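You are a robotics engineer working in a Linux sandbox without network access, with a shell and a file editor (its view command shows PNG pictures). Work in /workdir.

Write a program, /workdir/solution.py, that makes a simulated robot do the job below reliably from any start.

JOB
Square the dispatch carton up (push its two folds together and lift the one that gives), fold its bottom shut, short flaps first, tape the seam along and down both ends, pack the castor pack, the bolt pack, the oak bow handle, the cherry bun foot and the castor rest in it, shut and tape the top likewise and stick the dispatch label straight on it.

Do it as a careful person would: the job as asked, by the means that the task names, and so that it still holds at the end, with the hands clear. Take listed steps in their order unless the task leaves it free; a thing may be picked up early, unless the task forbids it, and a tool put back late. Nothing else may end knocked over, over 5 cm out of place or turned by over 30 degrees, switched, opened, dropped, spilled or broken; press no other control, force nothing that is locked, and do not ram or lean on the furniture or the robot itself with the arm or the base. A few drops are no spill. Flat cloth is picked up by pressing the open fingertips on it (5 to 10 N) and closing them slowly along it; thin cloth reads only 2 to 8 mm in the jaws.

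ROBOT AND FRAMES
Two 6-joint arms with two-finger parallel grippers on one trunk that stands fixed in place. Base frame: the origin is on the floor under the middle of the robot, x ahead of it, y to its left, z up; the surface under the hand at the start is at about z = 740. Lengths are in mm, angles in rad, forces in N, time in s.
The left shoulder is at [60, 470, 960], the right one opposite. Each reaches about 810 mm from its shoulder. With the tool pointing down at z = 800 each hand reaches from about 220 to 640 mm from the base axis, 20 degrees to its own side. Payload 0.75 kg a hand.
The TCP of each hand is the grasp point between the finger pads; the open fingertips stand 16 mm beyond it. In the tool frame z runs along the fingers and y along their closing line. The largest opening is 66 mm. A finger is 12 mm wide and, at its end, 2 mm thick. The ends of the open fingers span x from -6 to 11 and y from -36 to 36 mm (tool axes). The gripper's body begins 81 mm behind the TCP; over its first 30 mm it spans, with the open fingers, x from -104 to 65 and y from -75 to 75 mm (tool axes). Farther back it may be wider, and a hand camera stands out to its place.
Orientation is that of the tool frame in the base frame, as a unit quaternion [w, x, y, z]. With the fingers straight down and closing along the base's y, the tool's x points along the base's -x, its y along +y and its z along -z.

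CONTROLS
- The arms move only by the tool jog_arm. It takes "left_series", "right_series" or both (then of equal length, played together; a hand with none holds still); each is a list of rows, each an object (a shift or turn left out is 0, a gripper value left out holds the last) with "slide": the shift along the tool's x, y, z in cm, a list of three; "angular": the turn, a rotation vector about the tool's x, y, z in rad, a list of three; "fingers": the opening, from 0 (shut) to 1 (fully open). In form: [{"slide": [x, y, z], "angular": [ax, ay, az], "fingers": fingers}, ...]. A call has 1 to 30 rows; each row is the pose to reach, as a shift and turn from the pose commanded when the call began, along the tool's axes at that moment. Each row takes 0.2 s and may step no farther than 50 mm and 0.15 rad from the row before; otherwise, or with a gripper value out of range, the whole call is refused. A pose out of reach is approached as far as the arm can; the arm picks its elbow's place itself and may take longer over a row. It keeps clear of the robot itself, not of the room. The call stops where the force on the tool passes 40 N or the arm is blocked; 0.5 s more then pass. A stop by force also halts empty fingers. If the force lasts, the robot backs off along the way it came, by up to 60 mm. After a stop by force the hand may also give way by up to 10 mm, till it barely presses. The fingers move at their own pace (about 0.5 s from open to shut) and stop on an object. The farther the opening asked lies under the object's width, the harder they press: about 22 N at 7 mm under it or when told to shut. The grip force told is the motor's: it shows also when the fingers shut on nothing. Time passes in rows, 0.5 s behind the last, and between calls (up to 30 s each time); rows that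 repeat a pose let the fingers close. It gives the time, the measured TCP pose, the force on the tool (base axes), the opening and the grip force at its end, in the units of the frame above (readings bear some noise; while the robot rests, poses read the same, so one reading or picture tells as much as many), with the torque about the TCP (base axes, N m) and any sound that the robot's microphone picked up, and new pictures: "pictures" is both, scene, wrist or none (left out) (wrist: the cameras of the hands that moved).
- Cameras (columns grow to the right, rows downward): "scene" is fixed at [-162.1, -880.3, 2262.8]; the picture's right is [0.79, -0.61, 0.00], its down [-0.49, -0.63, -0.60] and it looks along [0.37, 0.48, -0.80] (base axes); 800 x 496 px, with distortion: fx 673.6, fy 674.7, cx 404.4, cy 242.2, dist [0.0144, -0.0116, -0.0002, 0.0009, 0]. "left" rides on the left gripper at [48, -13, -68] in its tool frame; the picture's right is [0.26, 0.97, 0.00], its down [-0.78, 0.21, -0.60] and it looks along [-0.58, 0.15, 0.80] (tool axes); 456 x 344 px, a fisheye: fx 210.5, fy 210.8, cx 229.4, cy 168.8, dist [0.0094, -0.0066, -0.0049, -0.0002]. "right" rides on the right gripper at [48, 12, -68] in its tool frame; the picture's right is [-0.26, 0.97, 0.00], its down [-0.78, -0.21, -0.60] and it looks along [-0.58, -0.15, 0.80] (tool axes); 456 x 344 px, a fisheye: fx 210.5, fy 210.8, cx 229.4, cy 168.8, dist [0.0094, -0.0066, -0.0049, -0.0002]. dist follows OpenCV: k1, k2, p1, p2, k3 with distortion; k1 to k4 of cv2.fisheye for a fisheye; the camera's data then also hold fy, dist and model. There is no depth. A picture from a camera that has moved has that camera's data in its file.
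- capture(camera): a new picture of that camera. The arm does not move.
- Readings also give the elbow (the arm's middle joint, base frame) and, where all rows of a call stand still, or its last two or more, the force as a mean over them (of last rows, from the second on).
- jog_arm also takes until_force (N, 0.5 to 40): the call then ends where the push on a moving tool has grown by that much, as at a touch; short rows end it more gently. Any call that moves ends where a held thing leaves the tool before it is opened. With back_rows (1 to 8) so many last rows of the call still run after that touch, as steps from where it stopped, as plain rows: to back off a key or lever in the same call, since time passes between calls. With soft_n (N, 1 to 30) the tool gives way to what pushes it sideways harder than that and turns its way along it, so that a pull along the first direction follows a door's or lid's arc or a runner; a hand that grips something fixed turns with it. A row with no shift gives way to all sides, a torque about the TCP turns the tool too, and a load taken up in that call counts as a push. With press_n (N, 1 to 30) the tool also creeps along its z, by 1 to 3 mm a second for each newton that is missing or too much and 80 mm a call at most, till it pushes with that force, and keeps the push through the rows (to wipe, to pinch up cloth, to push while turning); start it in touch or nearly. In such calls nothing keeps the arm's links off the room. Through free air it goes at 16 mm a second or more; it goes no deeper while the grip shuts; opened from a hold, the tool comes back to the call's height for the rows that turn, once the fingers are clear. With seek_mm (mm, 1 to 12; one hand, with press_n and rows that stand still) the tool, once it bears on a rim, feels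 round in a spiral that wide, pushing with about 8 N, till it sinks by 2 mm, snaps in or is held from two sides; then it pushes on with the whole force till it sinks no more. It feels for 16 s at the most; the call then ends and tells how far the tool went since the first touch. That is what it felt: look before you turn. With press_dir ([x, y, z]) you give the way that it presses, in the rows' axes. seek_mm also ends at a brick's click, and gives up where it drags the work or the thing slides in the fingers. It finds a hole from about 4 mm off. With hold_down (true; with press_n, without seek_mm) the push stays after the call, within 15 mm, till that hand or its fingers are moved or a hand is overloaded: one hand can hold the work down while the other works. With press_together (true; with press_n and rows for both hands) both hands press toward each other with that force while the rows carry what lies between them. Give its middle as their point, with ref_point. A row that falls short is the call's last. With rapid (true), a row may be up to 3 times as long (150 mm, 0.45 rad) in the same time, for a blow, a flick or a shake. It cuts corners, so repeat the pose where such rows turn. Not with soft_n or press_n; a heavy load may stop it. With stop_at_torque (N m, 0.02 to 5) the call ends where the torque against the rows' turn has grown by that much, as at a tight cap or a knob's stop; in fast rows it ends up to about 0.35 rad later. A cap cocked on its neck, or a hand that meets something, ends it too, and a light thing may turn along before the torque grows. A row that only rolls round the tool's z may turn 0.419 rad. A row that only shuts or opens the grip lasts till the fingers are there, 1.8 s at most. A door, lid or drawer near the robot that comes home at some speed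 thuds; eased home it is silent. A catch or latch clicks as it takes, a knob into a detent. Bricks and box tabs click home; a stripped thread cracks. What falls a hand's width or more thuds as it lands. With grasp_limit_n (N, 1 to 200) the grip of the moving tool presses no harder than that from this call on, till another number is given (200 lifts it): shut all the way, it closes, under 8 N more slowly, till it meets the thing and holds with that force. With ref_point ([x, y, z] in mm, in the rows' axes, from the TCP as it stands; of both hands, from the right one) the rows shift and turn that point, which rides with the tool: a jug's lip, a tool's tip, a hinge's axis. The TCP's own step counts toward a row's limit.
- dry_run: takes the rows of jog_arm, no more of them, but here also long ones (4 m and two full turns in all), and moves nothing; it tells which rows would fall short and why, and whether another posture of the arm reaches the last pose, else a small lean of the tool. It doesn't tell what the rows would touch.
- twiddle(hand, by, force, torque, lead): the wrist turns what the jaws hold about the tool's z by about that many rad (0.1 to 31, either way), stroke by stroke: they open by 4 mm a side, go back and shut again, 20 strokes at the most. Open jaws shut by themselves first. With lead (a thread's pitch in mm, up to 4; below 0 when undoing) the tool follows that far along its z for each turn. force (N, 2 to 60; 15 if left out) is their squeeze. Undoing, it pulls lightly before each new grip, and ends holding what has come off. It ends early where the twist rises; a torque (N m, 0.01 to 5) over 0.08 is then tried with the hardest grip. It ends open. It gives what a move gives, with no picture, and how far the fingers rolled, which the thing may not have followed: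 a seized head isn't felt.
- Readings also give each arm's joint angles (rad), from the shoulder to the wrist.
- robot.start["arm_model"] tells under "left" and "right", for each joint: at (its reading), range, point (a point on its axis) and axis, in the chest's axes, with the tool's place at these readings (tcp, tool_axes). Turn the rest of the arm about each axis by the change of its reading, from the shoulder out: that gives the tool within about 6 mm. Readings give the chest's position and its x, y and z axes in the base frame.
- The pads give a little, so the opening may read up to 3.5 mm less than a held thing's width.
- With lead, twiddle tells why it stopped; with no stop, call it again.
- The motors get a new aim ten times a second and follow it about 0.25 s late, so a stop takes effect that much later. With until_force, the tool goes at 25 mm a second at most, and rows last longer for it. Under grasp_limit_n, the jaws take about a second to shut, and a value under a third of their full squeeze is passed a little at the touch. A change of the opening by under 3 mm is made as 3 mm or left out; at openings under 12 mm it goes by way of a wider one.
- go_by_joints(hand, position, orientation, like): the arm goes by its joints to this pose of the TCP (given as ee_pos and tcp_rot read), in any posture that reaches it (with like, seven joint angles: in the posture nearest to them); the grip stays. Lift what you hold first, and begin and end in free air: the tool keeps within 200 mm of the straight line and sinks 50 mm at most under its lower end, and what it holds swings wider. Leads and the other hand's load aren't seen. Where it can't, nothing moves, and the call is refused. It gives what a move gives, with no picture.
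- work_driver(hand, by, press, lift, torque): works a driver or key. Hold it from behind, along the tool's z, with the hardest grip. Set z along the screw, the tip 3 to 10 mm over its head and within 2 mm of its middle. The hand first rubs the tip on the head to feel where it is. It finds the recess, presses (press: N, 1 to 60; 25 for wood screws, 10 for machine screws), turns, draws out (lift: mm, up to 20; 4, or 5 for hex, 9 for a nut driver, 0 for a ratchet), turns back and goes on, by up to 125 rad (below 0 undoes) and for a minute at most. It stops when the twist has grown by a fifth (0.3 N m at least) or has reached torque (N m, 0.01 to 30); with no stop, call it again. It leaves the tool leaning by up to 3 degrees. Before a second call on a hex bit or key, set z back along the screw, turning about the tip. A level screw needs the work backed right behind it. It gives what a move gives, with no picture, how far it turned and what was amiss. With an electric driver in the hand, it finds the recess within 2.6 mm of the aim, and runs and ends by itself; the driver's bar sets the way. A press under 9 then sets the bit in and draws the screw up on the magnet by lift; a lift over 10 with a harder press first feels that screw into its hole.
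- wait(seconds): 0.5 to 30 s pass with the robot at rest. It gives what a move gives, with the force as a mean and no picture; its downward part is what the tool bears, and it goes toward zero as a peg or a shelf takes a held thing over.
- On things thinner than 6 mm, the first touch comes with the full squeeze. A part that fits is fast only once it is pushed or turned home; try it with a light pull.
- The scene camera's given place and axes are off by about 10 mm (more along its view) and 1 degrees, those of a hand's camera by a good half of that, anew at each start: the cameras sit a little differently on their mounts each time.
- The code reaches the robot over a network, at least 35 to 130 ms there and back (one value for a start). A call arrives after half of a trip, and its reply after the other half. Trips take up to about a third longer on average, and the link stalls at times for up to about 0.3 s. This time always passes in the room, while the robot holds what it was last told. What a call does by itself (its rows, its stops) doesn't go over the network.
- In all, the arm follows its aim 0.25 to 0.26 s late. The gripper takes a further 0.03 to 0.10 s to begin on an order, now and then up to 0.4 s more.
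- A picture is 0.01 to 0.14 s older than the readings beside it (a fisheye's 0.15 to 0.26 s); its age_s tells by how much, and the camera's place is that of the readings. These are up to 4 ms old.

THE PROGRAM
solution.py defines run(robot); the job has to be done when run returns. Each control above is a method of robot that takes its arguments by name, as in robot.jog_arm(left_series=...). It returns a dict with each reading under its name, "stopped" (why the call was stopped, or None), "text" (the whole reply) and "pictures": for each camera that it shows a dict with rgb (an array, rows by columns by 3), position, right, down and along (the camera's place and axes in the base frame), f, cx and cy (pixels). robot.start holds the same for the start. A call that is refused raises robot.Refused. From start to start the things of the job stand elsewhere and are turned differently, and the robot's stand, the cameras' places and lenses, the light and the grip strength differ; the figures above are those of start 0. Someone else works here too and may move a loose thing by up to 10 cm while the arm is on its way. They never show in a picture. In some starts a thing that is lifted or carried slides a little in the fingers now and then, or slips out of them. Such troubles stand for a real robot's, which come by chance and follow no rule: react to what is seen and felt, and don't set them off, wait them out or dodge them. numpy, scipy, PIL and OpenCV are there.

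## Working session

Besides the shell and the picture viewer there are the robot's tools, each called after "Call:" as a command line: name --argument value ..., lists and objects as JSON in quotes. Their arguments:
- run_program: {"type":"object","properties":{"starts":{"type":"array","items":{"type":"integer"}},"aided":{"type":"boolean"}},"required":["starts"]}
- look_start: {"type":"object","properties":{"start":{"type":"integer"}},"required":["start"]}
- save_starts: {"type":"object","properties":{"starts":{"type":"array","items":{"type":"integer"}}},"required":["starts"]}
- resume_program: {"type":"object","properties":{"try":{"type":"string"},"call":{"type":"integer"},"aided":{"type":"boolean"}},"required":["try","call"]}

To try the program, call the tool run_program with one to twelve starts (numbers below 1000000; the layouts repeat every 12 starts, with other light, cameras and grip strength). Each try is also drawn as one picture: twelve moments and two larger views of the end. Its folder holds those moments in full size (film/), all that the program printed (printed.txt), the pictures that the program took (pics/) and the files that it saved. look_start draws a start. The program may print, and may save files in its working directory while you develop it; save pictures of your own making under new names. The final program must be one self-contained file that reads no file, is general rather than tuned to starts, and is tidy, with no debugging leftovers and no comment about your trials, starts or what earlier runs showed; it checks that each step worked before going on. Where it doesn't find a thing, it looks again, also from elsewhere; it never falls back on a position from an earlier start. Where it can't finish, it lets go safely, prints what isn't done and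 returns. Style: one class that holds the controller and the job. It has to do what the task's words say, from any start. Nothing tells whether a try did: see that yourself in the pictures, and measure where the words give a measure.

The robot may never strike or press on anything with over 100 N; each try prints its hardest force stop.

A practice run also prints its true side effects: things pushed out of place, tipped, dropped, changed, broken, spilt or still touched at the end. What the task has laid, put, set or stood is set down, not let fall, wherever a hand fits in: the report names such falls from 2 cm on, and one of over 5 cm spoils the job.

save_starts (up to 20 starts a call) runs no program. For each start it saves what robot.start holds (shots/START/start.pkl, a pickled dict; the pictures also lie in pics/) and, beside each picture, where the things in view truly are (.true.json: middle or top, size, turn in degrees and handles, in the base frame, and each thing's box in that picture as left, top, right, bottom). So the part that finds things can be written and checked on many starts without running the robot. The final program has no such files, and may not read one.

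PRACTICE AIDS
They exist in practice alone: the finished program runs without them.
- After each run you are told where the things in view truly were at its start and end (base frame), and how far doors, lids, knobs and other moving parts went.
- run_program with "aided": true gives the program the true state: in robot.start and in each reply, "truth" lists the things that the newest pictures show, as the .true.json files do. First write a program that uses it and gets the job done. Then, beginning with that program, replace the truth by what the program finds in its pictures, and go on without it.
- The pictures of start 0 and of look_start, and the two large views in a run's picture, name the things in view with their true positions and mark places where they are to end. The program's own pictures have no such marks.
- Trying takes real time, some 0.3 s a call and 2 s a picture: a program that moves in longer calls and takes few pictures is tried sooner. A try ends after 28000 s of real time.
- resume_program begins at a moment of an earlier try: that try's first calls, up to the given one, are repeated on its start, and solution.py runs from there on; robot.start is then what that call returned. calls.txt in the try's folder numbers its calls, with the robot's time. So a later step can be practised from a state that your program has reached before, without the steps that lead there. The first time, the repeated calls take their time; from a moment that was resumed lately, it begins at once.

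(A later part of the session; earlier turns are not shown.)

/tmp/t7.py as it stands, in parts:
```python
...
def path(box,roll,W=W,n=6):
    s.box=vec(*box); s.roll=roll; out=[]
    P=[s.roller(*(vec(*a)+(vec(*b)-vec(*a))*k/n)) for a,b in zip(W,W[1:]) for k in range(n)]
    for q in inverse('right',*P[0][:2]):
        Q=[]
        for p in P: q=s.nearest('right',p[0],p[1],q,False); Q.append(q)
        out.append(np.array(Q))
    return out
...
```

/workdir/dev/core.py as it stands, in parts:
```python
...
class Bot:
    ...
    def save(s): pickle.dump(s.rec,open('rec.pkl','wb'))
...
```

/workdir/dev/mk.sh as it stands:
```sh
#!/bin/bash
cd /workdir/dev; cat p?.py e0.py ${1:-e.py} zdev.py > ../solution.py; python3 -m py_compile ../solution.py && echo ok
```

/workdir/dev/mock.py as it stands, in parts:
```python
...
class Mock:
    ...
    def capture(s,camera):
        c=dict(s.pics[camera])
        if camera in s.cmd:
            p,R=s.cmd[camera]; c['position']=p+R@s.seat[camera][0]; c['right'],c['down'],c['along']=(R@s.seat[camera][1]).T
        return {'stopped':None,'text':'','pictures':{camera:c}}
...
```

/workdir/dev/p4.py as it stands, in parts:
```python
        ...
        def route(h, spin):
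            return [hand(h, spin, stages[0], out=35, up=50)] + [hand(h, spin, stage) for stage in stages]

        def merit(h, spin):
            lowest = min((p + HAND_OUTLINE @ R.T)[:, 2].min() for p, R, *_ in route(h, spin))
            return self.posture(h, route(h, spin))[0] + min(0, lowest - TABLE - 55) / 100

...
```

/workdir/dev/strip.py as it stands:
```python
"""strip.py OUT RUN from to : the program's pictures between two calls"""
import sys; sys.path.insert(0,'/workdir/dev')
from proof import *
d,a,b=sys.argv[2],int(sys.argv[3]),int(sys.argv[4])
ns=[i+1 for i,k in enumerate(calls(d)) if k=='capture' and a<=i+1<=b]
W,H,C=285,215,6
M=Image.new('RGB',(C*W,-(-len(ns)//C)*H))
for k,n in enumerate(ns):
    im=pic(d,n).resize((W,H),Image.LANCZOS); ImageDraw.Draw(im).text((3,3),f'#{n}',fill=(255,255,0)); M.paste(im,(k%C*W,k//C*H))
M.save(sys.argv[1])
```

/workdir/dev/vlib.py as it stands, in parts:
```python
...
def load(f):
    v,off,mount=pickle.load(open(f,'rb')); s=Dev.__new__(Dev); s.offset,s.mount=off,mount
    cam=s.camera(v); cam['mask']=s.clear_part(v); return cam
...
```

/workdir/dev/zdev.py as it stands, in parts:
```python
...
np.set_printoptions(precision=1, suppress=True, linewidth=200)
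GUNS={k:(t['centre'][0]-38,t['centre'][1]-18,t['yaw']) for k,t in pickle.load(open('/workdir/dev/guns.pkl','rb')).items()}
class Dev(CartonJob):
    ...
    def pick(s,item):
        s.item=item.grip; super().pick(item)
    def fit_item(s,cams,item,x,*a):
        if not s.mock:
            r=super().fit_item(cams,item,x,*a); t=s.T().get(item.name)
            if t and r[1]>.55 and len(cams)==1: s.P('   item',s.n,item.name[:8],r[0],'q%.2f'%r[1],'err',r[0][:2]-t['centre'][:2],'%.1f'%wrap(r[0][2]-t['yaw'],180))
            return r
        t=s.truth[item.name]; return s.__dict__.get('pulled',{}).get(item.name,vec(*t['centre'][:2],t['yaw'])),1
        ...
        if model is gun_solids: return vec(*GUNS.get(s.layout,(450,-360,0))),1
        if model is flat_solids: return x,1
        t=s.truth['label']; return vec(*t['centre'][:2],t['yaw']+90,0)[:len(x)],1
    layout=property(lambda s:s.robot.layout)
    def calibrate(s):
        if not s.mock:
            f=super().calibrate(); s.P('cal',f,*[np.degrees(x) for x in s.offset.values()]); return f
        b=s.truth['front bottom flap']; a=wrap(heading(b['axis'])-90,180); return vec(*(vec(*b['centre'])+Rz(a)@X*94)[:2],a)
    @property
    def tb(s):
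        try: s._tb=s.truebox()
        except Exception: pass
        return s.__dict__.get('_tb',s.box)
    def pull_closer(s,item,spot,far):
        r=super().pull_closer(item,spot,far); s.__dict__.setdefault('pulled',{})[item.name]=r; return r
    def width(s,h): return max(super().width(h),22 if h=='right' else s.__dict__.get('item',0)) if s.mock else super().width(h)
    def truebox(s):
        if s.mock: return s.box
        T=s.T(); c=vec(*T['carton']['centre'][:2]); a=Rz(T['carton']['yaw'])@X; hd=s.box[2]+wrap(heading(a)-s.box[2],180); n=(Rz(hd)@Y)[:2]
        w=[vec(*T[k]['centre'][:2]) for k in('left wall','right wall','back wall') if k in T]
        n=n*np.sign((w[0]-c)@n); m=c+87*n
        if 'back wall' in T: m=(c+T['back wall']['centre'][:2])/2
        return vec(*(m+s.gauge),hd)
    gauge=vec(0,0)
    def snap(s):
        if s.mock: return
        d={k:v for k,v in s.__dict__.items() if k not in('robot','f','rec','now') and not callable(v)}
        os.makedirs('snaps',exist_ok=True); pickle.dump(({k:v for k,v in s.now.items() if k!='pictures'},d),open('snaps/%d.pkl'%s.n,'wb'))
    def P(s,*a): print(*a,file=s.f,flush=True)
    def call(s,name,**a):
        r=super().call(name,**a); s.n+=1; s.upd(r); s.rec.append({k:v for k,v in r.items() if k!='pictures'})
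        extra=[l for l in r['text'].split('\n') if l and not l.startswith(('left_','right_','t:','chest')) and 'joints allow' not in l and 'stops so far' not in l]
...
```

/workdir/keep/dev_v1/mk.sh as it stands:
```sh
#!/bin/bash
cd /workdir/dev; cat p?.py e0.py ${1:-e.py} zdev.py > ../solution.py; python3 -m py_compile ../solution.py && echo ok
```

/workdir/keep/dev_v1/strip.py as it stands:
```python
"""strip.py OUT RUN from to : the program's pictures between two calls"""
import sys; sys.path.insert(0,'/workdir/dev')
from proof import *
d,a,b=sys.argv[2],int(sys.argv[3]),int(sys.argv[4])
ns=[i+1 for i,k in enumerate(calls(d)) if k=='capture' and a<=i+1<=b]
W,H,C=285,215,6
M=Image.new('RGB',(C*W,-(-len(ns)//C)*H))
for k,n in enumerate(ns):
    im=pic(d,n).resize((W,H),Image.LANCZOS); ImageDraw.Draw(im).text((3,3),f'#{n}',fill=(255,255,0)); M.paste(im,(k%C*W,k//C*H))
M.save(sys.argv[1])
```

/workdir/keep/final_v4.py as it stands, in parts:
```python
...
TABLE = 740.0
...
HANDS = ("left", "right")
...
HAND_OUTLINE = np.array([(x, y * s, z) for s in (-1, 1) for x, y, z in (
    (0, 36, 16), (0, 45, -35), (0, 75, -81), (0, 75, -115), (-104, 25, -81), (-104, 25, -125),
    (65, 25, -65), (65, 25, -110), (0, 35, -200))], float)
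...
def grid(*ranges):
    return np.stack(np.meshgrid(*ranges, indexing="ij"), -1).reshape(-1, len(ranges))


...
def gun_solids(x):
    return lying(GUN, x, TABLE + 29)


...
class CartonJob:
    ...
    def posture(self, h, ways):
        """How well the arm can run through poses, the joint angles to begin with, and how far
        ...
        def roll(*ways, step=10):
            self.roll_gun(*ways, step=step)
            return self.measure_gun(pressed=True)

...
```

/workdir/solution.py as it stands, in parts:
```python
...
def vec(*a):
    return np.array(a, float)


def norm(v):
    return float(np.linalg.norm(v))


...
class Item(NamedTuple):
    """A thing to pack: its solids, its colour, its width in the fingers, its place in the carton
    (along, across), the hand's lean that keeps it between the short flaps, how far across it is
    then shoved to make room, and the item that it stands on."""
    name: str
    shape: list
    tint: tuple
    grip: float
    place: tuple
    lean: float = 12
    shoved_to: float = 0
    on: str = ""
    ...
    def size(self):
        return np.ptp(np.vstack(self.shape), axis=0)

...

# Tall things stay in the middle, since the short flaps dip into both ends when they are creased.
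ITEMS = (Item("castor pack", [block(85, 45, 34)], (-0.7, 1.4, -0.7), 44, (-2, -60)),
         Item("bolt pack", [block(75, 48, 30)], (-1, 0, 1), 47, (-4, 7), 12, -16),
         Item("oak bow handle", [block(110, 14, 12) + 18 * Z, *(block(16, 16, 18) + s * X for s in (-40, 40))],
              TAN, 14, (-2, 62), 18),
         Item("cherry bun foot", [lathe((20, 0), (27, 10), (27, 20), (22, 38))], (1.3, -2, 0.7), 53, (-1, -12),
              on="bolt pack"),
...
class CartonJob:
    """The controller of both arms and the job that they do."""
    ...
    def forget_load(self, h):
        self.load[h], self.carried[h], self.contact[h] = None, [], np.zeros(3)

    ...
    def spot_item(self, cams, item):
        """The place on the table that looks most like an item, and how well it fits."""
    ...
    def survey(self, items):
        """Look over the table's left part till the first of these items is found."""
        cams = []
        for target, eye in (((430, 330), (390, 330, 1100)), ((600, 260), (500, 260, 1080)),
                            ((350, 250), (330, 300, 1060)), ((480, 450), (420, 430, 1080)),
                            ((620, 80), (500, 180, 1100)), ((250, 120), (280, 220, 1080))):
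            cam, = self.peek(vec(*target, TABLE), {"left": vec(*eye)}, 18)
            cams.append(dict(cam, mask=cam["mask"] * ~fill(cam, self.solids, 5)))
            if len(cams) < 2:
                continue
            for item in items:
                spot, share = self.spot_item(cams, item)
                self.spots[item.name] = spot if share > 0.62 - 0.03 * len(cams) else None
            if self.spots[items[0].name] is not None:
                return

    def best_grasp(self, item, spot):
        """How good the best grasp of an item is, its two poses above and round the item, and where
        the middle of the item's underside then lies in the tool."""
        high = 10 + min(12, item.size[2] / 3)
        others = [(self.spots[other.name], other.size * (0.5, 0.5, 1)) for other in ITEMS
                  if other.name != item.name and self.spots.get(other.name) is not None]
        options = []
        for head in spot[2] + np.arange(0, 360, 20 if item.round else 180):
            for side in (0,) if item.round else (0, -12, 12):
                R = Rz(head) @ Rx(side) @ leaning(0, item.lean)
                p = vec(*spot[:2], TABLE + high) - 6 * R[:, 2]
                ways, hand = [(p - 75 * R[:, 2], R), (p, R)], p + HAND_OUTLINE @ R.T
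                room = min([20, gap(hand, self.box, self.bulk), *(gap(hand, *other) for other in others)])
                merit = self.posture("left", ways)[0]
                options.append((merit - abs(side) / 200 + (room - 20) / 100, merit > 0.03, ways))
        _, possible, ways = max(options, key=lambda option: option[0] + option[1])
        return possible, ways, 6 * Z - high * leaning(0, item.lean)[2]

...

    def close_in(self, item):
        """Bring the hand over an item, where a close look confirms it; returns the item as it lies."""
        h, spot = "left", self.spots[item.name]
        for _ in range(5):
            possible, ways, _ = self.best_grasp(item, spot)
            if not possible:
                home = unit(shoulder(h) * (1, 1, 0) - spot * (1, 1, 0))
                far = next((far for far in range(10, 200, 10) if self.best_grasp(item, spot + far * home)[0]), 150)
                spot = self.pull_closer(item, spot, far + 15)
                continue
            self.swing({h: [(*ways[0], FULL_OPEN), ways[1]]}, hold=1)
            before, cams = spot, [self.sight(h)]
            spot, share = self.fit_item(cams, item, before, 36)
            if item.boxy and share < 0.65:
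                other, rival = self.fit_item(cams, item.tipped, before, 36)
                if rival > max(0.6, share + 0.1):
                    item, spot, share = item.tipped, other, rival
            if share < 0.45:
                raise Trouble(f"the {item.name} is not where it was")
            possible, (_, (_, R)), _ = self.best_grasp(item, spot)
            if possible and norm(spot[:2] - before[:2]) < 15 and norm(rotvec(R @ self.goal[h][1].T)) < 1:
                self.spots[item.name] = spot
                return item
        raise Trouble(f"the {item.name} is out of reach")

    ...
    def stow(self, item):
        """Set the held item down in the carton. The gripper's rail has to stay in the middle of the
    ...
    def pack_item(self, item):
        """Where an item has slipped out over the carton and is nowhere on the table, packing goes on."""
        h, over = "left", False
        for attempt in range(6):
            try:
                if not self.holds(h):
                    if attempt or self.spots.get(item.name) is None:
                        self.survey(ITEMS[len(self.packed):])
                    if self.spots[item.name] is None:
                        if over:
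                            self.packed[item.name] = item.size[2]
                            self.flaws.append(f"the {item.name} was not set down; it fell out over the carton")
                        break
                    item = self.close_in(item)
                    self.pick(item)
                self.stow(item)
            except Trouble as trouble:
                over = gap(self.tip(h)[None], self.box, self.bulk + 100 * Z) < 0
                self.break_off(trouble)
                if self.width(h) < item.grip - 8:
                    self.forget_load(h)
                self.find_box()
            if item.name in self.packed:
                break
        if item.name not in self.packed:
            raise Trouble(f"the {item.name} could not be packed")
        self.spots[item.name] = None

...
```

View /tmp/s.png

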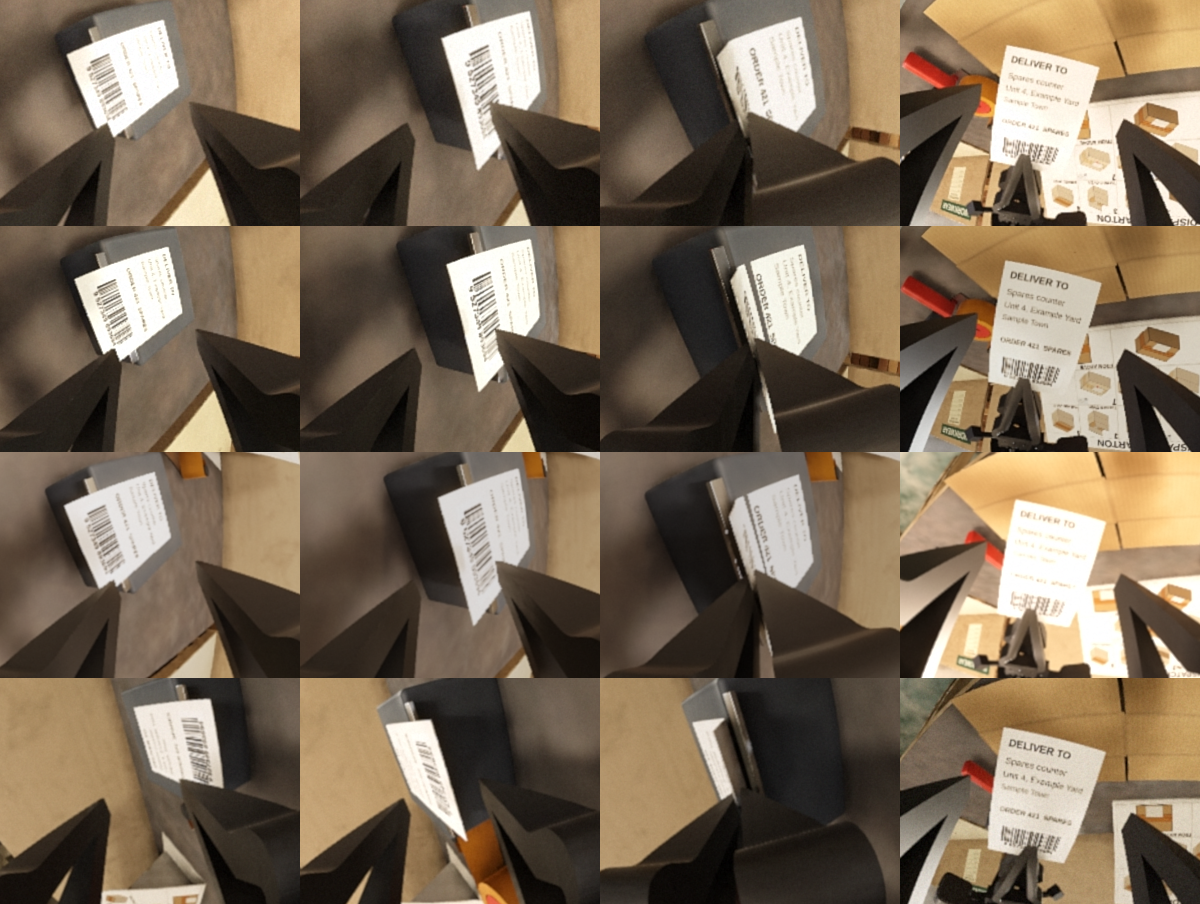

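```bash
cd /workdir; python3 - <<'E'
import sys; sys.path.insert(0,'/workdir/dev'); from ed import *
cut('p0',"    @property\n    def round(self):","\n\n# Tall things",'''    @property
    def round(self):
        return abs(self.size[0] / self.size[1] - 1) < 0.2

    def tipped(self, angle):
        """The item as it lies on its side or back, where a fall can leave it."""
        solids = [solid @ (Ry if self.round else Rx)(angle).T for solid in self.shape]
        corners, (along, across) = np.vstack(solids), self.place
        wider = max(0, np.ptp(corners[:, 1]) - self.size[1])
        return self._replace(shape=[solid - (*solids[0].mean(0)[:2], corners[:, 2].min()) for solid in solids],
                             grip=np.ptp(solids[0][:, 1]) - 1, place=(along, across - np.sign(across) * wider / 2))

    @property
    def fallen(self):
        return [self.tipped(angle) for angle in (90, 180, 270)]
''')
sub('p0','''its solids, its colour, its width in the fingers, its place in the carton
    (along, across), the hand's lean that keeps it between the short flaps, how far across it is
    then shoved to make room, and the item that it stands on."""''','''its solids (it is gripped by the first), its colour, its width in the fingers,
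    its place in the carton (along, across), the hand's lean that keeps it between the short flaps,
    how far across it is then shoved to make room, and the item that it stands on."""''')
sub('p6',"high = 10 + min(12, item.size[2] / 3)","high = 10 + min(12, item.shape[0][:, 2].max() / 3)")
sub('p6',"""            if self.spots[items[0].name] is not None:
                return
""","""            if self.spots[items[0].name] is not None:
                return
        spot, share = max((self.spot_item(cams, other) for other in items[0].fallen), key=lambda found: found[1])
        self.spots[items[0].name] = spot if share > 0.55 else None
""")
sub('p6','''    def close_in(self, item):
        """Bring the hand over an item, where a close look confirms it; returns the item as it lies."""
        h, spot = "left", self.spots[item.name]
''','''    def close_in(self, upright):
        """Bring the hand over an item, where a close look confirms it; returns the item as it lies."""
        h, item, spot = "left", upright, self.spots[upright.name]
''')
cut('p6',"            spot, share = self.fit_item(cams, item, before, 36)\n","            if share < 0.45:",'''            item, spot, share = upright, *self.fit_item(cams, upright, before, 36)
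            for other in upright.fallen if share < 0.75 else ():
                place, rival = self.fit_item(cams, other, before, 36)
                if rival > max(0.6, share + 0.15 * (item is upright)):
                    item, spot, share = other, place, rival
''')
sub('p6',"""        h, over = "left", False
""","""        h, over, held = "left", False, item
""")
sub('p6',"""                    item = self.close_in(item)
                    self.pick(item)
                self.stow(item)
""","""                    held = self.close_in(item)
                    self.pick(held)
                self.stow(held)
""")
sub('p6',"""                if self.width(h) < item.grip - 8:
                    self.forget_load(h)""","""                if self.width(h) < held.grip - 8:
                    self.forget_load(h)""")
E
grep -n "boxy\|\.tipped" dev/p?.py dev/e0.py dev/zdev.py; sh dev/mk.sh; cat > /tmp/t.py <<'E'
import sys; sys.path.insert(0,'/workdir/dev')
from vlib import *
import re
s=Dev.__new__(Dev)
for it in ITEMS: print(it.name,[(o.size.round().tolist(),round(float(o.grip)),o.place[1],o.round) for o in it.fallen])
rows=[]
for d in sorted(glob.glob('/workdir/runs/097_*')+glob.glob('/workdir/runs/104_*')+glob.glob('/workdir/runs/105_*')):
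    for l in open(d+'/log.txt'):
        m=re.match(r'\s+item (\d+) (.{8}) ',l)
        if not m: continue
        f=f'{d}/views/{int(m[1]):03d}_l.pkl'
        try: cam=load(f)
        except Exception: continue
        it=next(i for i in ITEMS if i.name[:8]==m[2]); t=cam['truth'].get(it.name)
        if not t or norm(cam['p']-t['centre'])>230 or (f,it.name) in [r[0] for r in rows]: continue
        x=vec(*t['centre'][:2],t['yaw'])+(6,-5,0)
        q=[CartonJob.fit_item(s,[cam],o,x,36)[1] for o in (it,*it.fallen)]
        rows.append(((f,it.name),q,t['tilt']))
        if q[0]<.75 or max(q[1:])>q[0]+.03 or t['tilt']>5: print(f[14:],it.name,np.round(q,2).tolist(),'tilt',t['tilt'],flush=True)
print(len(rows))
for it in ITEMS: print(it.name,np.round(np.median([r[1] for r in rows if r[0][1]==it.name],0),2).tolist())
E
time python3 /tmp/t.py; cp keep/final_v4.py solution.py
```

```text
dev/p0.py:376:        return [self.tipped(angle) for angle in (90, 180, 270)]
ok
castor pack [([85.0, 34.0, 45.0], 33, np.float64(-60.0), np.False_), ([85.0, 45.0, 34.0], 44, np.float64(-60.0), np.False_), ([85.0, 34.0, 45.0], 33, np.float64(-60.0), np.False_)]
bolt pack [([75.0, 30.0, 48.0], 29, np.float64(7.0), np.False_), ([75.0, 48.0, 30.0], 47, np.float64(7.0), np.False_), ([75.0, 30.0, 48.0], 29, np.float64(7.0), np.False_)]
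oak bow handle [([110.0, 30.0, 16.0], 11, np.float64(55.0), np.False_), ([110.0, 16.0, 30.0], 13, np.float64(62.0), np.False_), ([110.0, 30.0, 16.0], 11, np.float64(55.0), np.False_)]
cherry bun foot [([38.0, 54.0, 54.0], 53, np.float64(-12.0), np.False_), ([54.0, 54.0, 38.0], 53, np.float64(-12.0), np.True_), ([38.0, 54.0, 54.0], 53, np.float64(-12.0), np.False_)]
castor rest [([19.0, 50.0, 50.0], 49, np.float64(0.0), np.False_), ([50.0, 50.0, 19.0], 49, np.float64(0.0), np.True_), ([19.0, 50.0, 50.0], 49, np.float64(0.0), np.False_)]
097_start60/views/202_l.pkl bolt pack [0.69, 0.1, 0.69, 0.1] tilt 0
097_start60/views/258_l.pkl castor rest [0.69, 0.27, 0.72, 0.42] tilt 0
097_start61/views/208_l.pkl bolt pack [0.6, 0.22, 0.6, 0.22] tilt 0
097_start62/views/188_l.pkl castor pack [0.73, 0.3, 0.73, 0.3] tilt 0
097_start63/views/193_l.pkl castor pack [0.72, 0.41, 0.72, 0.41] tilt 0
097_start63/views/246_l.pkl castor rest [0.64, 0.34, 0.67, 0.25] tilt 0
097_start64/views/190_l.pkl castor pack [0.67, 0.24, 0.67, 0.24] tilt 0
097_start64/views/243_l.pkl castor rest [0.69, 0.38, 0.67, 0.43] tilt 0
097_start65/views/190_l.pkl castor pack [0.69, 0.34, 0.66, 0.34] tilt 0
097_start65/views/262_l.pkl castor rest [0.74, 0.44, 0.67, 0.38] tilt 0
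104_start75/views/212_l.pkl castor pack [0.72, 0.19, 0.72, 0.19] tilt 0
104_start75/views/289_l.pkl castor rest [0.66, 0.3, 0.67, 0.36] tilt 0
104_start76/views/210_l.pkl castor pack [0.72, 0.35, 0.73, 0.35] tilt 0
98
castor pack [0.86, 0.35, 0.86, 0.35]
bolt pack [0.89, 0.31, 0.89, 0.31]
oak bow handle [0.85, 0.3, 0.64, 0.29]
cherry bun foot [0.9, 0.74, 0.77, 0.71]
castor rest [0.9, 0.25, 0.9, 0.23]
real	0m13.772s
user	0m13.617s
sys	0m0.100s
```

```bash
cd /workdir && awk '$2>296 && $2<345 || $2>455 && $2<490' runs/111_start115/calls.txt | tr '\n' ';'; python3 dev/strip.py /tmp/s.png runs/111_start115 138 172; ls runs/111_start115/film
```

```text
159 297.2 s jog_arm;160 298.0 s jog_arm;161 299.6 s jog_arm;162 305.4 s jog_arm;163 305.4 s capture;164 305.5 s capture;165 312.3 s jog_arm;166 313.3 s jog_arm;167 314.5 s jog_arm;168 317.7 s jog_arm;169 318.5 s go_by_joints;170 319.2 s go_by_joints;171 324.0 s jog_arm;172 324.1 s capture;173 324.1 s capture;174 330.1 s jog_arm;175 331.1 s jog_arm;176 332.2 s jog_arm;177 338.8 s jog_arm;178 339.8 s jog_arm;179 340.5 s jog_arm;180 342.1 s jog_arm;230 455.2 s jog_arm;231 460.3 s jog_arm;232 462.5 s jog_arm;233 464.7 s jog_arm;234 464.8 s capture;235 467.1 s jog_arm;236 468.8 s jog_arm;237 469.5 s go_by_joints;238 470.3 s go_by_joints;239 472.1 s jog_arm;240 472.1 s capture;241 472.2 s capture;242 474.8 s jog_arm;243 474.9 s capture;244 476.6 s jog_arm;245 476.7 s capture;246 485.0 s jog_arm;247 485.1 s capture;248 488.7 s jog_arm;249 489.4 s go_by_joints;00_0s.png
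01_25s.png
02_50s.png
03_84s.png
04_116s.png
05_156s.png
06_196s.png
07_247s.png
08_312s.png
09_392s.png
10_485s.png
11_589s.png
```

View /tmp/s.png

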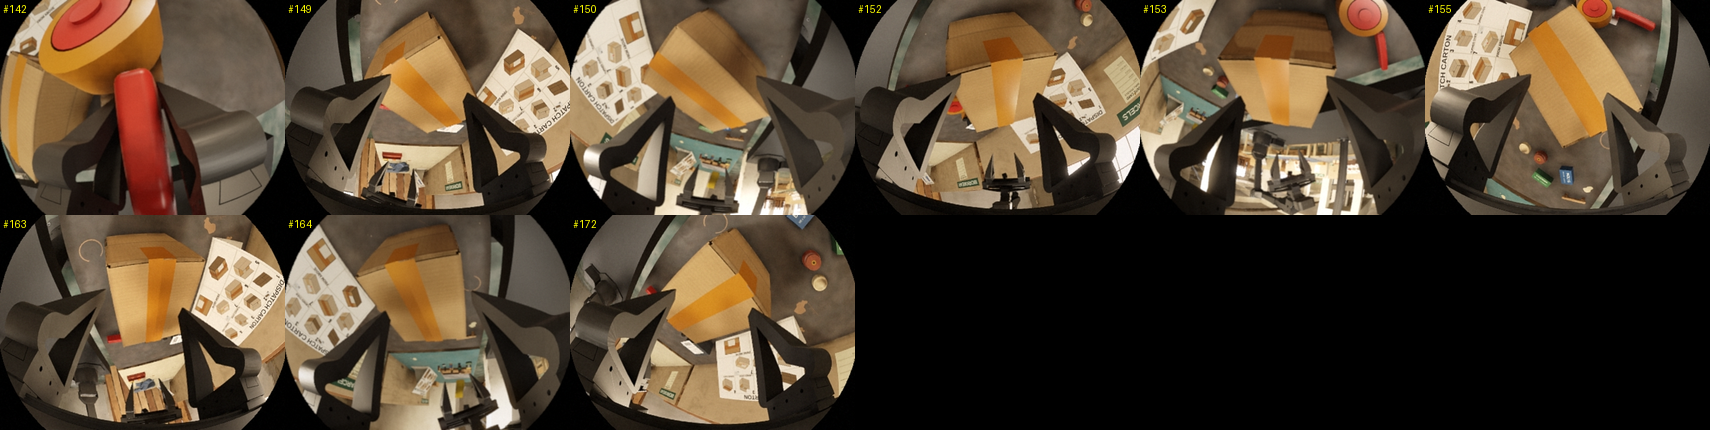

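```bash
cd /workdir && sed -n 1,105p dev/p4.py; python3 - <<'E'
from PIL import Image
a=Image.open('/workdir/runs/111_start115/film/08_312s.png'); print(a.size); a.save('/tmp/s.png')
E
```

```text
    # ------------------------------------------------------------ carrying the carton

    def both(self, *ways, **options):
        """Move through waypoints that are each given for the same hands."""
        return self.move({h: [w[h] for w in ways] for h in ways[0]}, **options)

    def carry(self, stages, spot, tilt, opening, bearing=110, force=7):
        """Press both hands on the end walls, at a spot (across, up), and take the carton through
        stages (middle, heading, roll about the seam, push downward). The hands turn with the
        carton, but not beyond a bearing."""
        def hand(h, spin, stage, force=0, out=0, up=0):
            middle, head, roll, down = stage
            a, b, c = (Rz(head) @ Rx(roll)).T
            inward = -SIDE[h] * a
            R = axes(inward * cosd(tilt) + c * sind(tilt), spin * np.cross(c, inward))
            R = Rz(min(0, bearing - head)) @ R
            tip = middle - inward * (LENGTH / 2 + 3 + out) + spot[0] * b + spot[1] * c + up * Z
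            return at_tip(tip, R, opening, force * inward - down * Z)

        def route(h, spin):
            return [hand(h, spin, stages[0], out=35, up=50)] + [hand(h, spin, stage) for stage in stages]

        def merit(h, spin):
            lowest = min((p + HAND_OUTLINE @ R.T)[:, 2].min() for p, R, *_ in route(h, spin))
            return self.posture(h, route(h, spin))[0] + min(0, lowest - TABLE - 55) / 100

        def hands(stage, **how):
            return {h: hand(h, spins[h], stage, **how) for h in HANDS}

        spins = {h: max((1, -1), key=lambda spin: merit(h, spin)) for h in HANDS}
        self.swing({h: route(h, spins[h]) for h in HANDS})
        self.both(hands(stages[0], out=20))
        self.both(hands(stages[0]), hands(stages[0], force=force), step=10)
        if (abs(norm((self.tip("left") - self.tip("right"))[:2]) - LENGTH - 2 * BOARD) > 16
                or max(self.pose(h)[0][2] - self.goal[h][0][2] for h in HANDS) > 20):
            raise Trouble("the hands did not meet the carton's ends")
        if stages[-1][2] != self.roll:
            self.expect(stages[-1][2] % 360)
        self.both(*[hands(stage, force=force) for stage in stages[1:-1]], step=25)
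        self.both(hands(stages[-1], force=force), step=8)
        self.box = vec(*stages[-1][0][:2], stages[-1][1])
        self.both(hands(stages[-1]), hands(stages[-1], out=15), hands(stages[-1], out=30, up=40), step=15)

    def blend(self, place, k, height):
        """Middle and heading of the carton a part of the way to another place."""
        x, y, head = self.box + k * (place - self.box)
        return vec(x, y, TABLE + height), head

    def tumble(self):
        """Tip the carton a quarter turn away from the robot, over an edge that stays on the
        table, and bring it back to MIDDLE."""
        start = self.roll
        ahead, edge, spot, tilt = {90: (440, vec(0, -88, REACH), (52, 0), 8),
                                   180: (418, vec(0, 88, REACH), (-32, 0), 8),
                                   270: (425, vec(0, 88, -53), (-52, 42), -14)}[start]
        pivot = vec(ahead, MIDDLE[1], TABLE)
        arc = [(pivot - Rz(90) @ Rx(roll) @ edge, 90, roll) for roll in range(start, start + 91, 10)]
        before, after = arc[0][0][2] - TABLE, arc[-1][0][2] - TABLE
        stages = [(*self.blend(vec(*arc[0][0][:2], 90), k, before + up), start, 0)
                  for k, up in ((0, 0), (0, 8), (0.5, 8), (1, 8))]
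        stages += [(*stage, 1.5) for stage in arc]
        stages += [(vec(x, MIDDLE[1], TABLE + after + up), 90, start + 90, 0)
                   for x, up in ((arc[-1][0][0], 6), (MIDDLE[0], 6), (MIDDLE[0], 0))]
        self.carry(stages, spot, tilt, 44)
        self.find_box()

    def turn_to(self, roll):
        for _ in range(6):
            if self.roll == roll:
                return
            self.insist(self.tumble)
        raise Trouble("the carton could not be turned over")

    def shift(self, place, bearing):
        """Slide the standing carton to another place."""
        spot, tilt = (-22, 8) if self.roll else (38, -14)
        stages = [(*self.blend(place, k, CENTRE_HEIGHT[self.roll] + up), self.roll, 0)
                  for k, up in ((0, 0), (0, 8), (0.33, 8), (0.67, 8), (1, 8), (1, 0))]
        self.carry(stages, (0, spot), tilt, 0, bearing)
        self.find_box()

    def is_at(self, place, slack=20):
        return norm(self.box[:2] - place[:2]) < slack and abs(self.box[2] - place[2]) < slack / 2.5

    def bring_to(self, place):
        for bearing in (110, 110, 100, 90, 90, 110):
            if not self.is_at(place):
                self.attempt(self.shift, place, bearing)
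        if not self.is_at(place):
            raise Trouble("the carton could not be moved")

    # ------------------------------------------------------------ flaps

    def finger(self, point, R, opening=0, push=(0, 0, 0)):
        """Fingertips at a point of the standing carton's frame (along, across, up)."""
        S = Rz(self.box[2])
        return at_tip(vec(*self.box[:2], TABLE) + S @ vec(*point), S @ R, opening, S @ vec(*push))

    def fold_short_flaps(self):
        """Take both short flaps well past level, so that they spring back to it."""
        def at(angle, out=0, up=0, force=1):
            radius = np.interp(angle, [0, 90], [60, 48])
            along = LENGTH / 2 - radius * sind(angle) + 6 * cosd(angle) + out
            high = self.rim - 4 + radius * cosd(angle) + 6 * sind(angle) + up
(640, 400)
```

View /tmp/s.png

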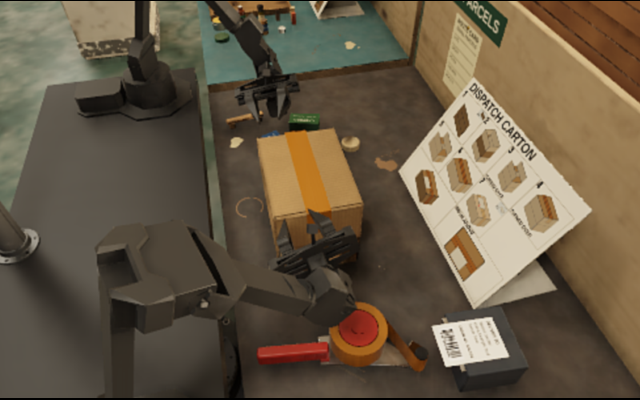

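```bash
cd /workdir && cat > solution.py <<'E'
from PIL import Image
def run(robot):
    s = robot.start
    print({k: s[k] for k in s if k.startswith("right")})
    for c in ("left", "right", "scene"):
        r = robot.capture(camera=c)
        Image.fromarray(r["pictures"][c]["rgb"]).save(f"a_{c}.png")
    print([(t["name"], t["centre"], t.get("tilt"), t.get("yaw"), t.get("handles")) for t in r.get("truth") or [] if "gun" in t["name"]])
E
```

```text
(no output)
```

Call:
resume_program --try "111_start115" --call 166 --aided true

```text
start 115: the program ran to its end; ended at 314 s after 3 calls; force stops 0; side effects: none; picture: runs/116_start115/film.png
truly, at the start (base frame, mm): dispatch carton middle [386.0, 64.0, 742.0], turned -89.0 degrees; castor pack middle [464.0, 357.0, 757.0], turned 163.0 degrees; dispatch carton inside top [342.0, 64.0, 828.0], turned -89.0 degrees; bolt pack middle [363.0, 249.0, 755.0], turned 115.0 degrees; oak bow handle middle [298.0, 413.0, 755.0], turned -171.0 degrees; cherry bun foot middle [489.0, 244.0, 759.0], turned -170.0 degrees; castor rest middle [571.0, 243.0, 749.0], turned 67.0 degrees; dispatch label middle [606.0, -395.0, 815.0], turned -95.0 degrees; dispatch carton back bottom flap middle [295.0, -107.0, 752.0], turned to 0.0 degrees (shut 90.0, open 0.0); dispatch carton right bottom flap middle [299.0, -142.0, 745.0], turned to -0.0 degrees (shut 90.0, open 0.0); dispatch carton back wall middle [389.0, -105.0, 752.0], turned to 178.0 degrees (shut 90.0, open 0.0); dispatch carton front bottom flap middle [292.0, 63.0, 742.0], turned to 0.0 degrees (shut 90.0, open 0.0); dispatch carton left bottom flap middle [296.0, 98.0, 749.0], turned to 0.0 degrees (shut 90.0, open 0.0); dispatch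 carton right wall middle [389.0, -141.0, 745.0], turned to 2.0 degrees (shut 90.0, open 0.0); dispatch carton left wall middle [386.0, 100.0, 749.0], turned to 2.0 degrees (shut 90.0, open 0.0); dispatch carton back top flap middle [482.0, -104.0, 752.0], turned to 0.0 degrees (shut 90.0, open 0.0)
truly, at the end (base frame, mm): dispatch carton middle [309.0, -8.0, 876.0], turned -90.0 degrees; castor pack middle [464.0, 357.0, 757.0], turned 163.0 degrees; dispatch carton inside top [395.0, -9.0, 921.0], turned -90.0 degrees; bolt pack middle [367.0, 285.0, 755.0], turned 110.0 degrees; oak bow handle middle [298.0, 413.0, 755.0], turned -171.0 degrees; castor rest middle [571.0, 243.0, 749.0], turned 67.0 degrees; dispatch label middle [606.0, -395.0, 815.0], turned -95.0 degrees; dispatch carton left wall middle [397.0, 112.0, 876.0], turned to 89.0 degrees (shut 90.0, open 0.0); dispatch carton right wall middle [395.0, -132.0, 876.0], turned to 89.0 degrees (shut 90.0, open 0.0); dispatch carton left bottom flap middle [396.0, 69.0, 923.0], turned to 90.0 degrees (shut 90.0, open 0.0); dispatch carton right bottom flap middle [396.0, -89.0, 923.0], turned to 90.0 degrees (shut 90.0, open 0.0); dispatch carton left top flap middle [397.0, 112.0, 787.0], turned to -0.0 degrees (shut 90.0, open 0.0); dispatch carton right top flap middle [394.0, -132.0, 787.0], turned to 0.0 degrees (shut 90.0, open 0.0); dispatch carton front bottom flap middle [352.0, -8.0, 927.0], turned to 90.2 degrees (shut 90.0, open 0.0); dispatch carton back bottom flap middle [439.0, -12.0, 927.0], turned to 90.2 degrees (shut 90.0, open 0.0); dispatch carton back wall middle [482.0, -12.0, 876.0], turned to 91.0 degrees (shut 90.0, open 0.0)
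truly, parts that move: dispatch carton back bottom flap turns from 90 (shut) to 0 (open) degrees: 0 at the start, 0 to 90.3 on the way, 90.2 at the end; dispatch carton right bottom flap turns from 90 (shut) to 0 (open) degrees: -0 at the start, -0 to 147.7 on the way, 90 at the end; dispatch carton back wall turns from 90 (shut) to 0 (open) degrees: 178 at the start, 45 to 178 on the way, 91 at the end; dispatch carton front bottom flap turns from 90 (shut) to 0 (open) degrees: 0 at the start, -0.2 to 90.3 on the way, 90.2 at the end; dispatch carton left bottom flap turns from 90 (shut) to 0 (open) degrees: 0 at the start, 0 to 148.1 on the way, 90 at the end; dispatch carton right wall turns from 90 (shut) to 0 (open) degrees: 2 at the start, 2 to 135 on the way, 89 at the end; dispatch carton left wall turns from 90 (shut) to 0 (open) degrees: 2 at the start, 2 to 135 on the way, 89 at the end; dispatch carton back top flap turns from 90 (shut) to 0 (open) degrees: 0 at the start, -0.1 to 5.7 on the way, 0.1 at the end
{'right_ee_pos': [391.6, -198.9, 946.2], 'right_tcp_rot': [-0.468, 0.552, 0.468, 0.507], 'right_force': [0.4, 0.4, 1.1], 'right_torque': [-0.05, -0.02, 0.02], 'right_grip_width': 43.9, 'right_finger_force': 0.1, 'right_joint angles': [0.234, 0.384, 0.0, 2.239, 1.859, 1.358, 0.538], 'right_elbow': [223.0, -431.0, 1215.8], "right joints allow a turn about the tool's z of": [2.443, -3.491]}
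[]
```

```bash
cd /workdir && cp keep/final_v4.py solution.py; python3 - <<'E'
from PIL import Image
import glob
d=sorted(glob.glob('runs/*_start115'))[-1]+'/'
M=Image.new('RGB',(456*2+555,344))
for k,n in enumerate(['a_left','a_right']):
    M.paste(Image.open(d+n+'.png'),(k*456,0))
s=Image.open(d+'a_scene.png'); M.paste(s.resize((555,344),Image.LANCZOS),(912,0))
M.save('/tmp/s.png')
E
```

```text
(no output)
```

View /tmp/s.png

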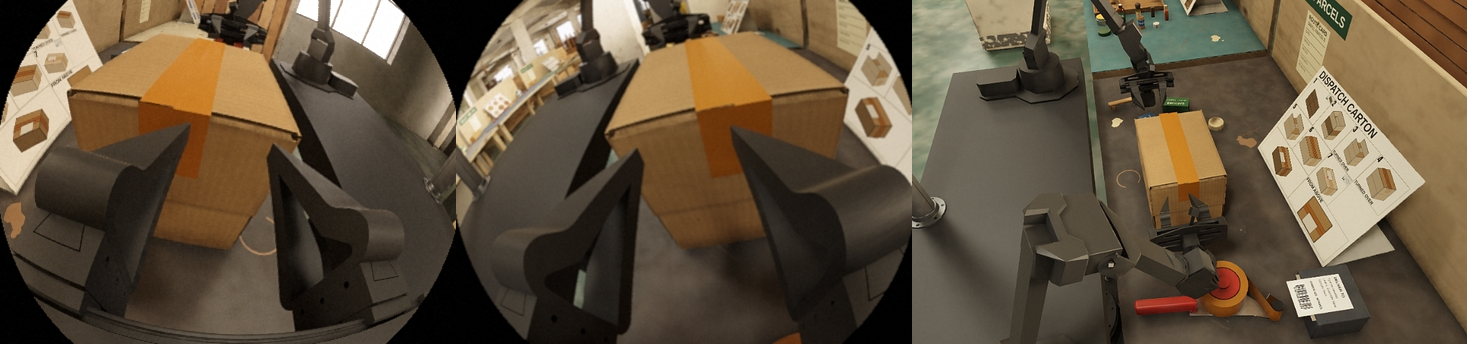

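```bash
cd /workdir && cmp solution.py keep/final_v4.py; cat > dev/e_x.py <<'E'
def exp(s):
    play=s.play; log={}
    g=vec(*GUNS[s.layout]); roll=gun_solids(g)[0]; c=roll.mean(0); top=roll[:,2].max()
    body=grid([-104,65],np.linspace(-25,25,3),np.linspace(-125,-81,4)); body=np.vstack([body,grid([-15,15],[-75,75],[-81,-115])])
    def spy(paths,*a,**k):
        fr=[f.name for f in traceback.extract_stack()]
        if 'carry' in fr and 'right' in paths:
            key=('tumble' if 'tumble' in fr else 'shift')+str(s.former[0] if s.former else s.roll)
            for p,R,*_ in paths['right']:
                P=p+body@R.T; d=np.linalg.norm(P[:,:2]-c[:2],axis=1)-54; z=P[:,2]-top
                i=np.maximum(d,z).argmin(); v=(round(max(d[i],z[i])),round(d[i]),round(z[i]))
                log[key]=min(log.get(key,(999,)),v)
        return play(paths,*a,**k)
    s.play=spy
    s.run()
    print('roll',c[:2].round(),top,{k:v[1:] for k,v in log.items()})
E
sh dev/mk.sh e_x.py; for k in 0 1 2 3 4 5 6 7 8 9 10 11; do echo -n "$k "; python3 dev/mock.py $k | grep roll; done; cp keep/final_v4.py solution.py; for r in 109_start103 108_start91 103_start79; do cat runs/$r/printed.txt | cut -c1-150; done
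```

```text
ok
0 1 roll [ 526. -329.] 797.5 {'tumble90': (-15, 8), 'shift180': (-12, 11), 'tumble180': (11, -6), 'tumble270': (6, 5), 'shift0': (-14, -6)}
2 roll [ 606. -342.] 797.5 {'tumble90': (21, 32), 'shift180': (12, 13), 'tumble180': (30, -12), 'tumble270': (5, 9), 'shift0': (-11, 1)}
3 roll [ 594. -347.] 797.5 {'tumble90': (26, 32), 'shift180': (8, 13), 'tumble180': (32, -12), 'tumble270': (7, 9), 'shift0': (-8, 1)}
4 roll [ 460. -345.] 797.5 {'tumble90': (23, 30), 'shift180': (15, 15), 'tumble180': (16, 14), 'tumble270': (5, 5), 'shift0': (6, 5)}
5 roll [ 546. -306.] 797.5 {'tumble90': (22, 28), 'shift180': (-33, 11), 'tumble180': (-11, -12), 'tumble270': (-1, 1), 'shift0': (-26, -6)}
6 roll [ 536. -342.] 797.5 {'tumble90': (-3, 8), 'shift180': (0, 11), 'tumble180': (23, -6), 'tumble270': (3, 9), 'shift0': (-13, -3)}
7 roll [ 432. -325.] 797.5 {'tumble90': (-11, 8), 'shift180': (10, 11), 'tumble180': (-4, -12), 'tumble270': (0, 1), 'shift0': (-3, -3)}
8 9 10 roll [ 486. -341.] 797.5 {'tumble90': (-3, 8), 'shift180': (11, 13), 'tumble180': (22, -6), 'tumble270': (4, 5), 'shift0': (0, 5)}
11 Setback at 421 s: a move ended early: stopped in row 4 (left hand): the held thing left the tool; the commanded pose is now the measured one.
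Setback at 451 s: a move ended early: stopped in row 4 (left hand): the held thing left the tool; the commanded pose is now the measured one.
Setback at 482 s: a move ended early: stopped in row 8 (left hand): the held thing left the tool; the commanded pose is now the measured one.
Setback at 512 s: a move ended early: stopped in row 5 (left hand): the held thing left the tool; the commanded pose is now the measured one.
Setback at 606 s: a move ended early: stopped in row 8 (left hand): the held thing left the tool; the commanded pose is now the measured one.
Setback at 834 s: a move ended early: the arm fell short.
The carton is packed, taped and labelled.
Setback at 686 s: a move ended early: the arm fell short.
The carton is packed, taped and labelled.
The carton is packed, taped and labelled.
```

```bash
cd /workdir && cp dev/p4.py /tmp/p4.bak && python3 - <<'E'
import sys; sys.path.insert(0,'/workdir/dev'); from ed import *
sub('p4',"""        spins = {h: max((1, -1), key=lambda spin: merit(h, spin)) for h in HANDS}
""","""        spins = {h: max((1, -1), key=lambda spin: merit(h, spin)) for h in HANDS}
        print('M', self.roll, stages[-1][2], round(stages[-1][1]), spins['right'], [(round(merit('right', k),2), round(self.posture('right', route('right', k))[2],2), round(min((p + HAND_OUTLINE @ R.T)[:, 2].min() for p, R, *_ in route('right', k))-TABLE)) for k in (1,-1)])
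""")
E
sh dev/mk.sh; for k in 7 5; do python3 dev/mock.py $k | grep '^M' | sed 's/np.float64//g'; echo; done; cp /tmp/p4.bak dev/p4.py; cp keep/final_v4.py solution.py; grep -h "right_joint\|right_elbow" /dev/null; python3 - <<'E'
import pickle
print(pickle.load(open('/workdir/dev/guns.pkl','rb'))[7])
E
grep -h "find tape gun" runs/097_start6[0-9]/log.txt runs/097_start7[01]/log.txt | cut -c1-50 | paste - -
```

```text
ok
M 90 180 90 -1 [((0.06), 0.22, 47), ((0.11), 0.22, 65)]
M 180 180 136 1 [((0.18), 0.25, 69), ((0.14), 0.25, 105)]
M 180 180 90 -1 [((0.12), 0.25, 69), ((0.2), 0.25, 105)]
M 180 270 90 1 [((-0.08), 0.1, 45), ((-0.09), 0.1, 45)]
M 270 360 90 1 [((0.09), 0.22, 52), ((-0.25), 0.22, 18)]
M 0 0 136 1 [((0.01), 0.18, 48), ((-0.31), 0.18, 14)]
M 0 0 134 1 [((0.06), 0.18, 48), ((-0.36), 0.18, 14)]

M 90 180 90 -1 [((0.06), 0.22, 47), ((0.11), 0.22, 65)]
M 180 180 136 1 [((0.18), 0.25, 69), ((0.14), 0.25, 105)]
M 180 180 90 -1 [((0.12), 0.25, 69), ((0.2), 0.25, 105)]
M 180 270 90 1 [((-0.08), 0.1, 45), ((-0.09), 0.1, 45)]
M 270 360 90 1 [((0.09), 0.22, 52), ((-0.25), 0.22, 18)]
M 0 0 136 1 [((0.01), 0.18, 48), ((-0.31), 0.18, 14)]
M 0 0 134 1 [((0.06), 0.18, 48), ((-0.36), 0.18, 14)]

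{'name': 'red tape gun', 'centre': [392.0, -321.0, 769.0], 'size': [307.0, 125.0, 58.0], 'yaw': -9.0, 'tilt': 0, 'foot_top_z': [740.0, 798.0], 'handles': [[297.0, -324.0, 769.0]]}
   find tape gun [ 502.1 -336.3    0.9] 0.99342105	   find tape gun [ 502.  -336.4    1. ] 0.98013245
   find tape gun [ 501.4 -334.3    0.9] 0.98684210	   find tape gun [ 456. -356.    3.] 1.0
   find tape gun [ 456.6 -356.4    2.9] 0.99367088	   find tape gun [ 451.9 -356.2   -1.7] 1.0
   find tape gun [ 520.4 -349.3   -6.6] 0.98675496	   find tape gun [ 520.2 -348.9   -6.7] 1.0
   find tape gun [ 518.9 -347.3   -6.7] 1.0	   find tape gun [ 521.  -383.3    5.3] 0.99328859
   find tape gun [ 522.1 -385.1    5.3] 1.0	   find tape gun [ 526.7 -385.7   -3.4] 0.97794117
   find tape gun [ 528.2 -385.8   -2.7] 1.0	   find tape gun [ 375.8 -371.2   -1.7] 1.0
   find tape gun [ 375.9 -371.3   -1.7] 1.0	   find tape gun [ 376.3 -369.7   -1.8] 0.99152542
   find tape gun [ 469.  -338.9    4. ] 0.99295774	   find tape gun [ 468.9 -338.8    3.8] 0.98571428
   find tape gun [ 468.6 -340.1    3.3] 1.0	   find tape gun [ 459.4 -360.9    1.5] 0.99295774
   find tape gun [ 460.2 -361.1    1.5] 1.0	   find tape gun [ 457.6 -360.1    1.4] 1.0
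   find tape gun [ 354.6 -335.    -8. ] 0.98230088	   find tape gun [ 355.4 -334.5   -8.2] 0.98333333
   find tape gun [ 361.6 -336.7   -7.7] 0.97520661	   find tape gun [ 523.1 -356.4   10. ] 1.0
   find tape gun [ 524.2 -359.4    9.6] 0.99333333	   find tape gun [ 517.5 -358.    -2.4] 1.0
   find tape gun [ 608.7 -311.5   -1.1] 1.0	   find tape gun [ 608.6 -313.1   -1.4] 0.99310344
   find tape gun [ 624.4 -307.2   -0.8] 0.99305555	   find tape gun [ 624.6 -304.2   -0.3] 0.98601398
   find tape gun [ 408.9 -370.2    0.1] 0.99346405	   find tape gun [ 409.  -370.8    0.3] 1.0
   find tape gun [ 410.6 -370.3   -4.1] 0.99371069	   find tape gun [ 510.  -339.8   -8.6] 0.99337748
   find tape gun [ 510.9 -340.7   -8.6] 0.99337748	   find tape gun [ 512.3 -341.3   -8.4] 0.99337748
   find tape gun [ 512.3 -340.7   -8.4] 0.99337748	   find tape gun [ 517.3 -344.2   -8.4] 0.99337748
```

```bash
cd /workdir && python3 - <<'E'
import glob,pickle,re,numpy as np
from scipy.spatial.transform import Rotation as Ro
for d in sorted(glob.glob('runs/097_*')+glob.glob('runs/104_*')+glob.glob('runs/092_*')):
    try: rec=pickle.load(open(d+'/rec.pkl','rb'))
    except Exception: continue
    t=[int(m) for m in re.findall(r'\[(\d+)\] tumble',open(d+'/log.txt').read())]
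    if len(t)<3: continue
    n=t[1]; out=[]
    for r in rec[n-12:n]:
        if 'right_tcp_rot' not in r: continue
        w,x,y,z=r['right_tcp_rot']; R=Ro.from_quat([x,y,z,w]).as_matrix()
        if R[1,2]>.9 and abs(R[2,0])>.9 and r['right_ee_pos'][2]<915: out.append((round(R[2,0]),round(r['right_ee_pos'][2]),round(float(np.linalg.norm(r['right_force'])))))
    print(d[5:],int(d.split('start')[1])%12,out[:1],end=' | ')
E
```

```text
092_start48 0 [(-1, 888, 2)] | 092_start49 1 [(-1, 890, 3)] | 092_start50 2 [(-1, 874, 2)] | 092_start51 3 [(-1, 888, 3)] | 092_start52 4 [(-1, 881, 2)] | 092_start53 5 [(-1, 889, 2)] | 092_start54 6 [(-1, 882, 2)] | 092_start55 7 [(-1, 894, 1)] | 092_start56 8 [(-1, 886, 2)] | 092_start57 9 [(-1, 878, 2)] | 092_start58 10 [(-1, 885, 2)] | 092_start59 11 [(-1, 880, 2)] | 097_start60 0 [(-1, 884, 2)] | 097_start61 1 [(-1, 888, 2)] | 097_start62 2 [(-1, 872, 2)] | 097_start63 3 [(-1, 887, 3)] | 097_start64 4 [(-1, 882, 2)] | 097_start65 5 [(-1, 889, 2)] | 097_start66 6 [(-1, 882, 2)] | 097_start67 7 [(-1, 895, 1)] | 097_start68 8 [(-1, 886, 2)] | 097_start69 9 [(-1, 878, 3)] | 097_start70 10 [(-1, 885, 2)] | 097_start71 11 [(-1, 877, 2)] | 104_start75 3 [(-1, 888, 3)] | 104_start76 4 [(-1, 879, 3)] | 104_start78 6 [(-1, 883, 2)] | 
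```

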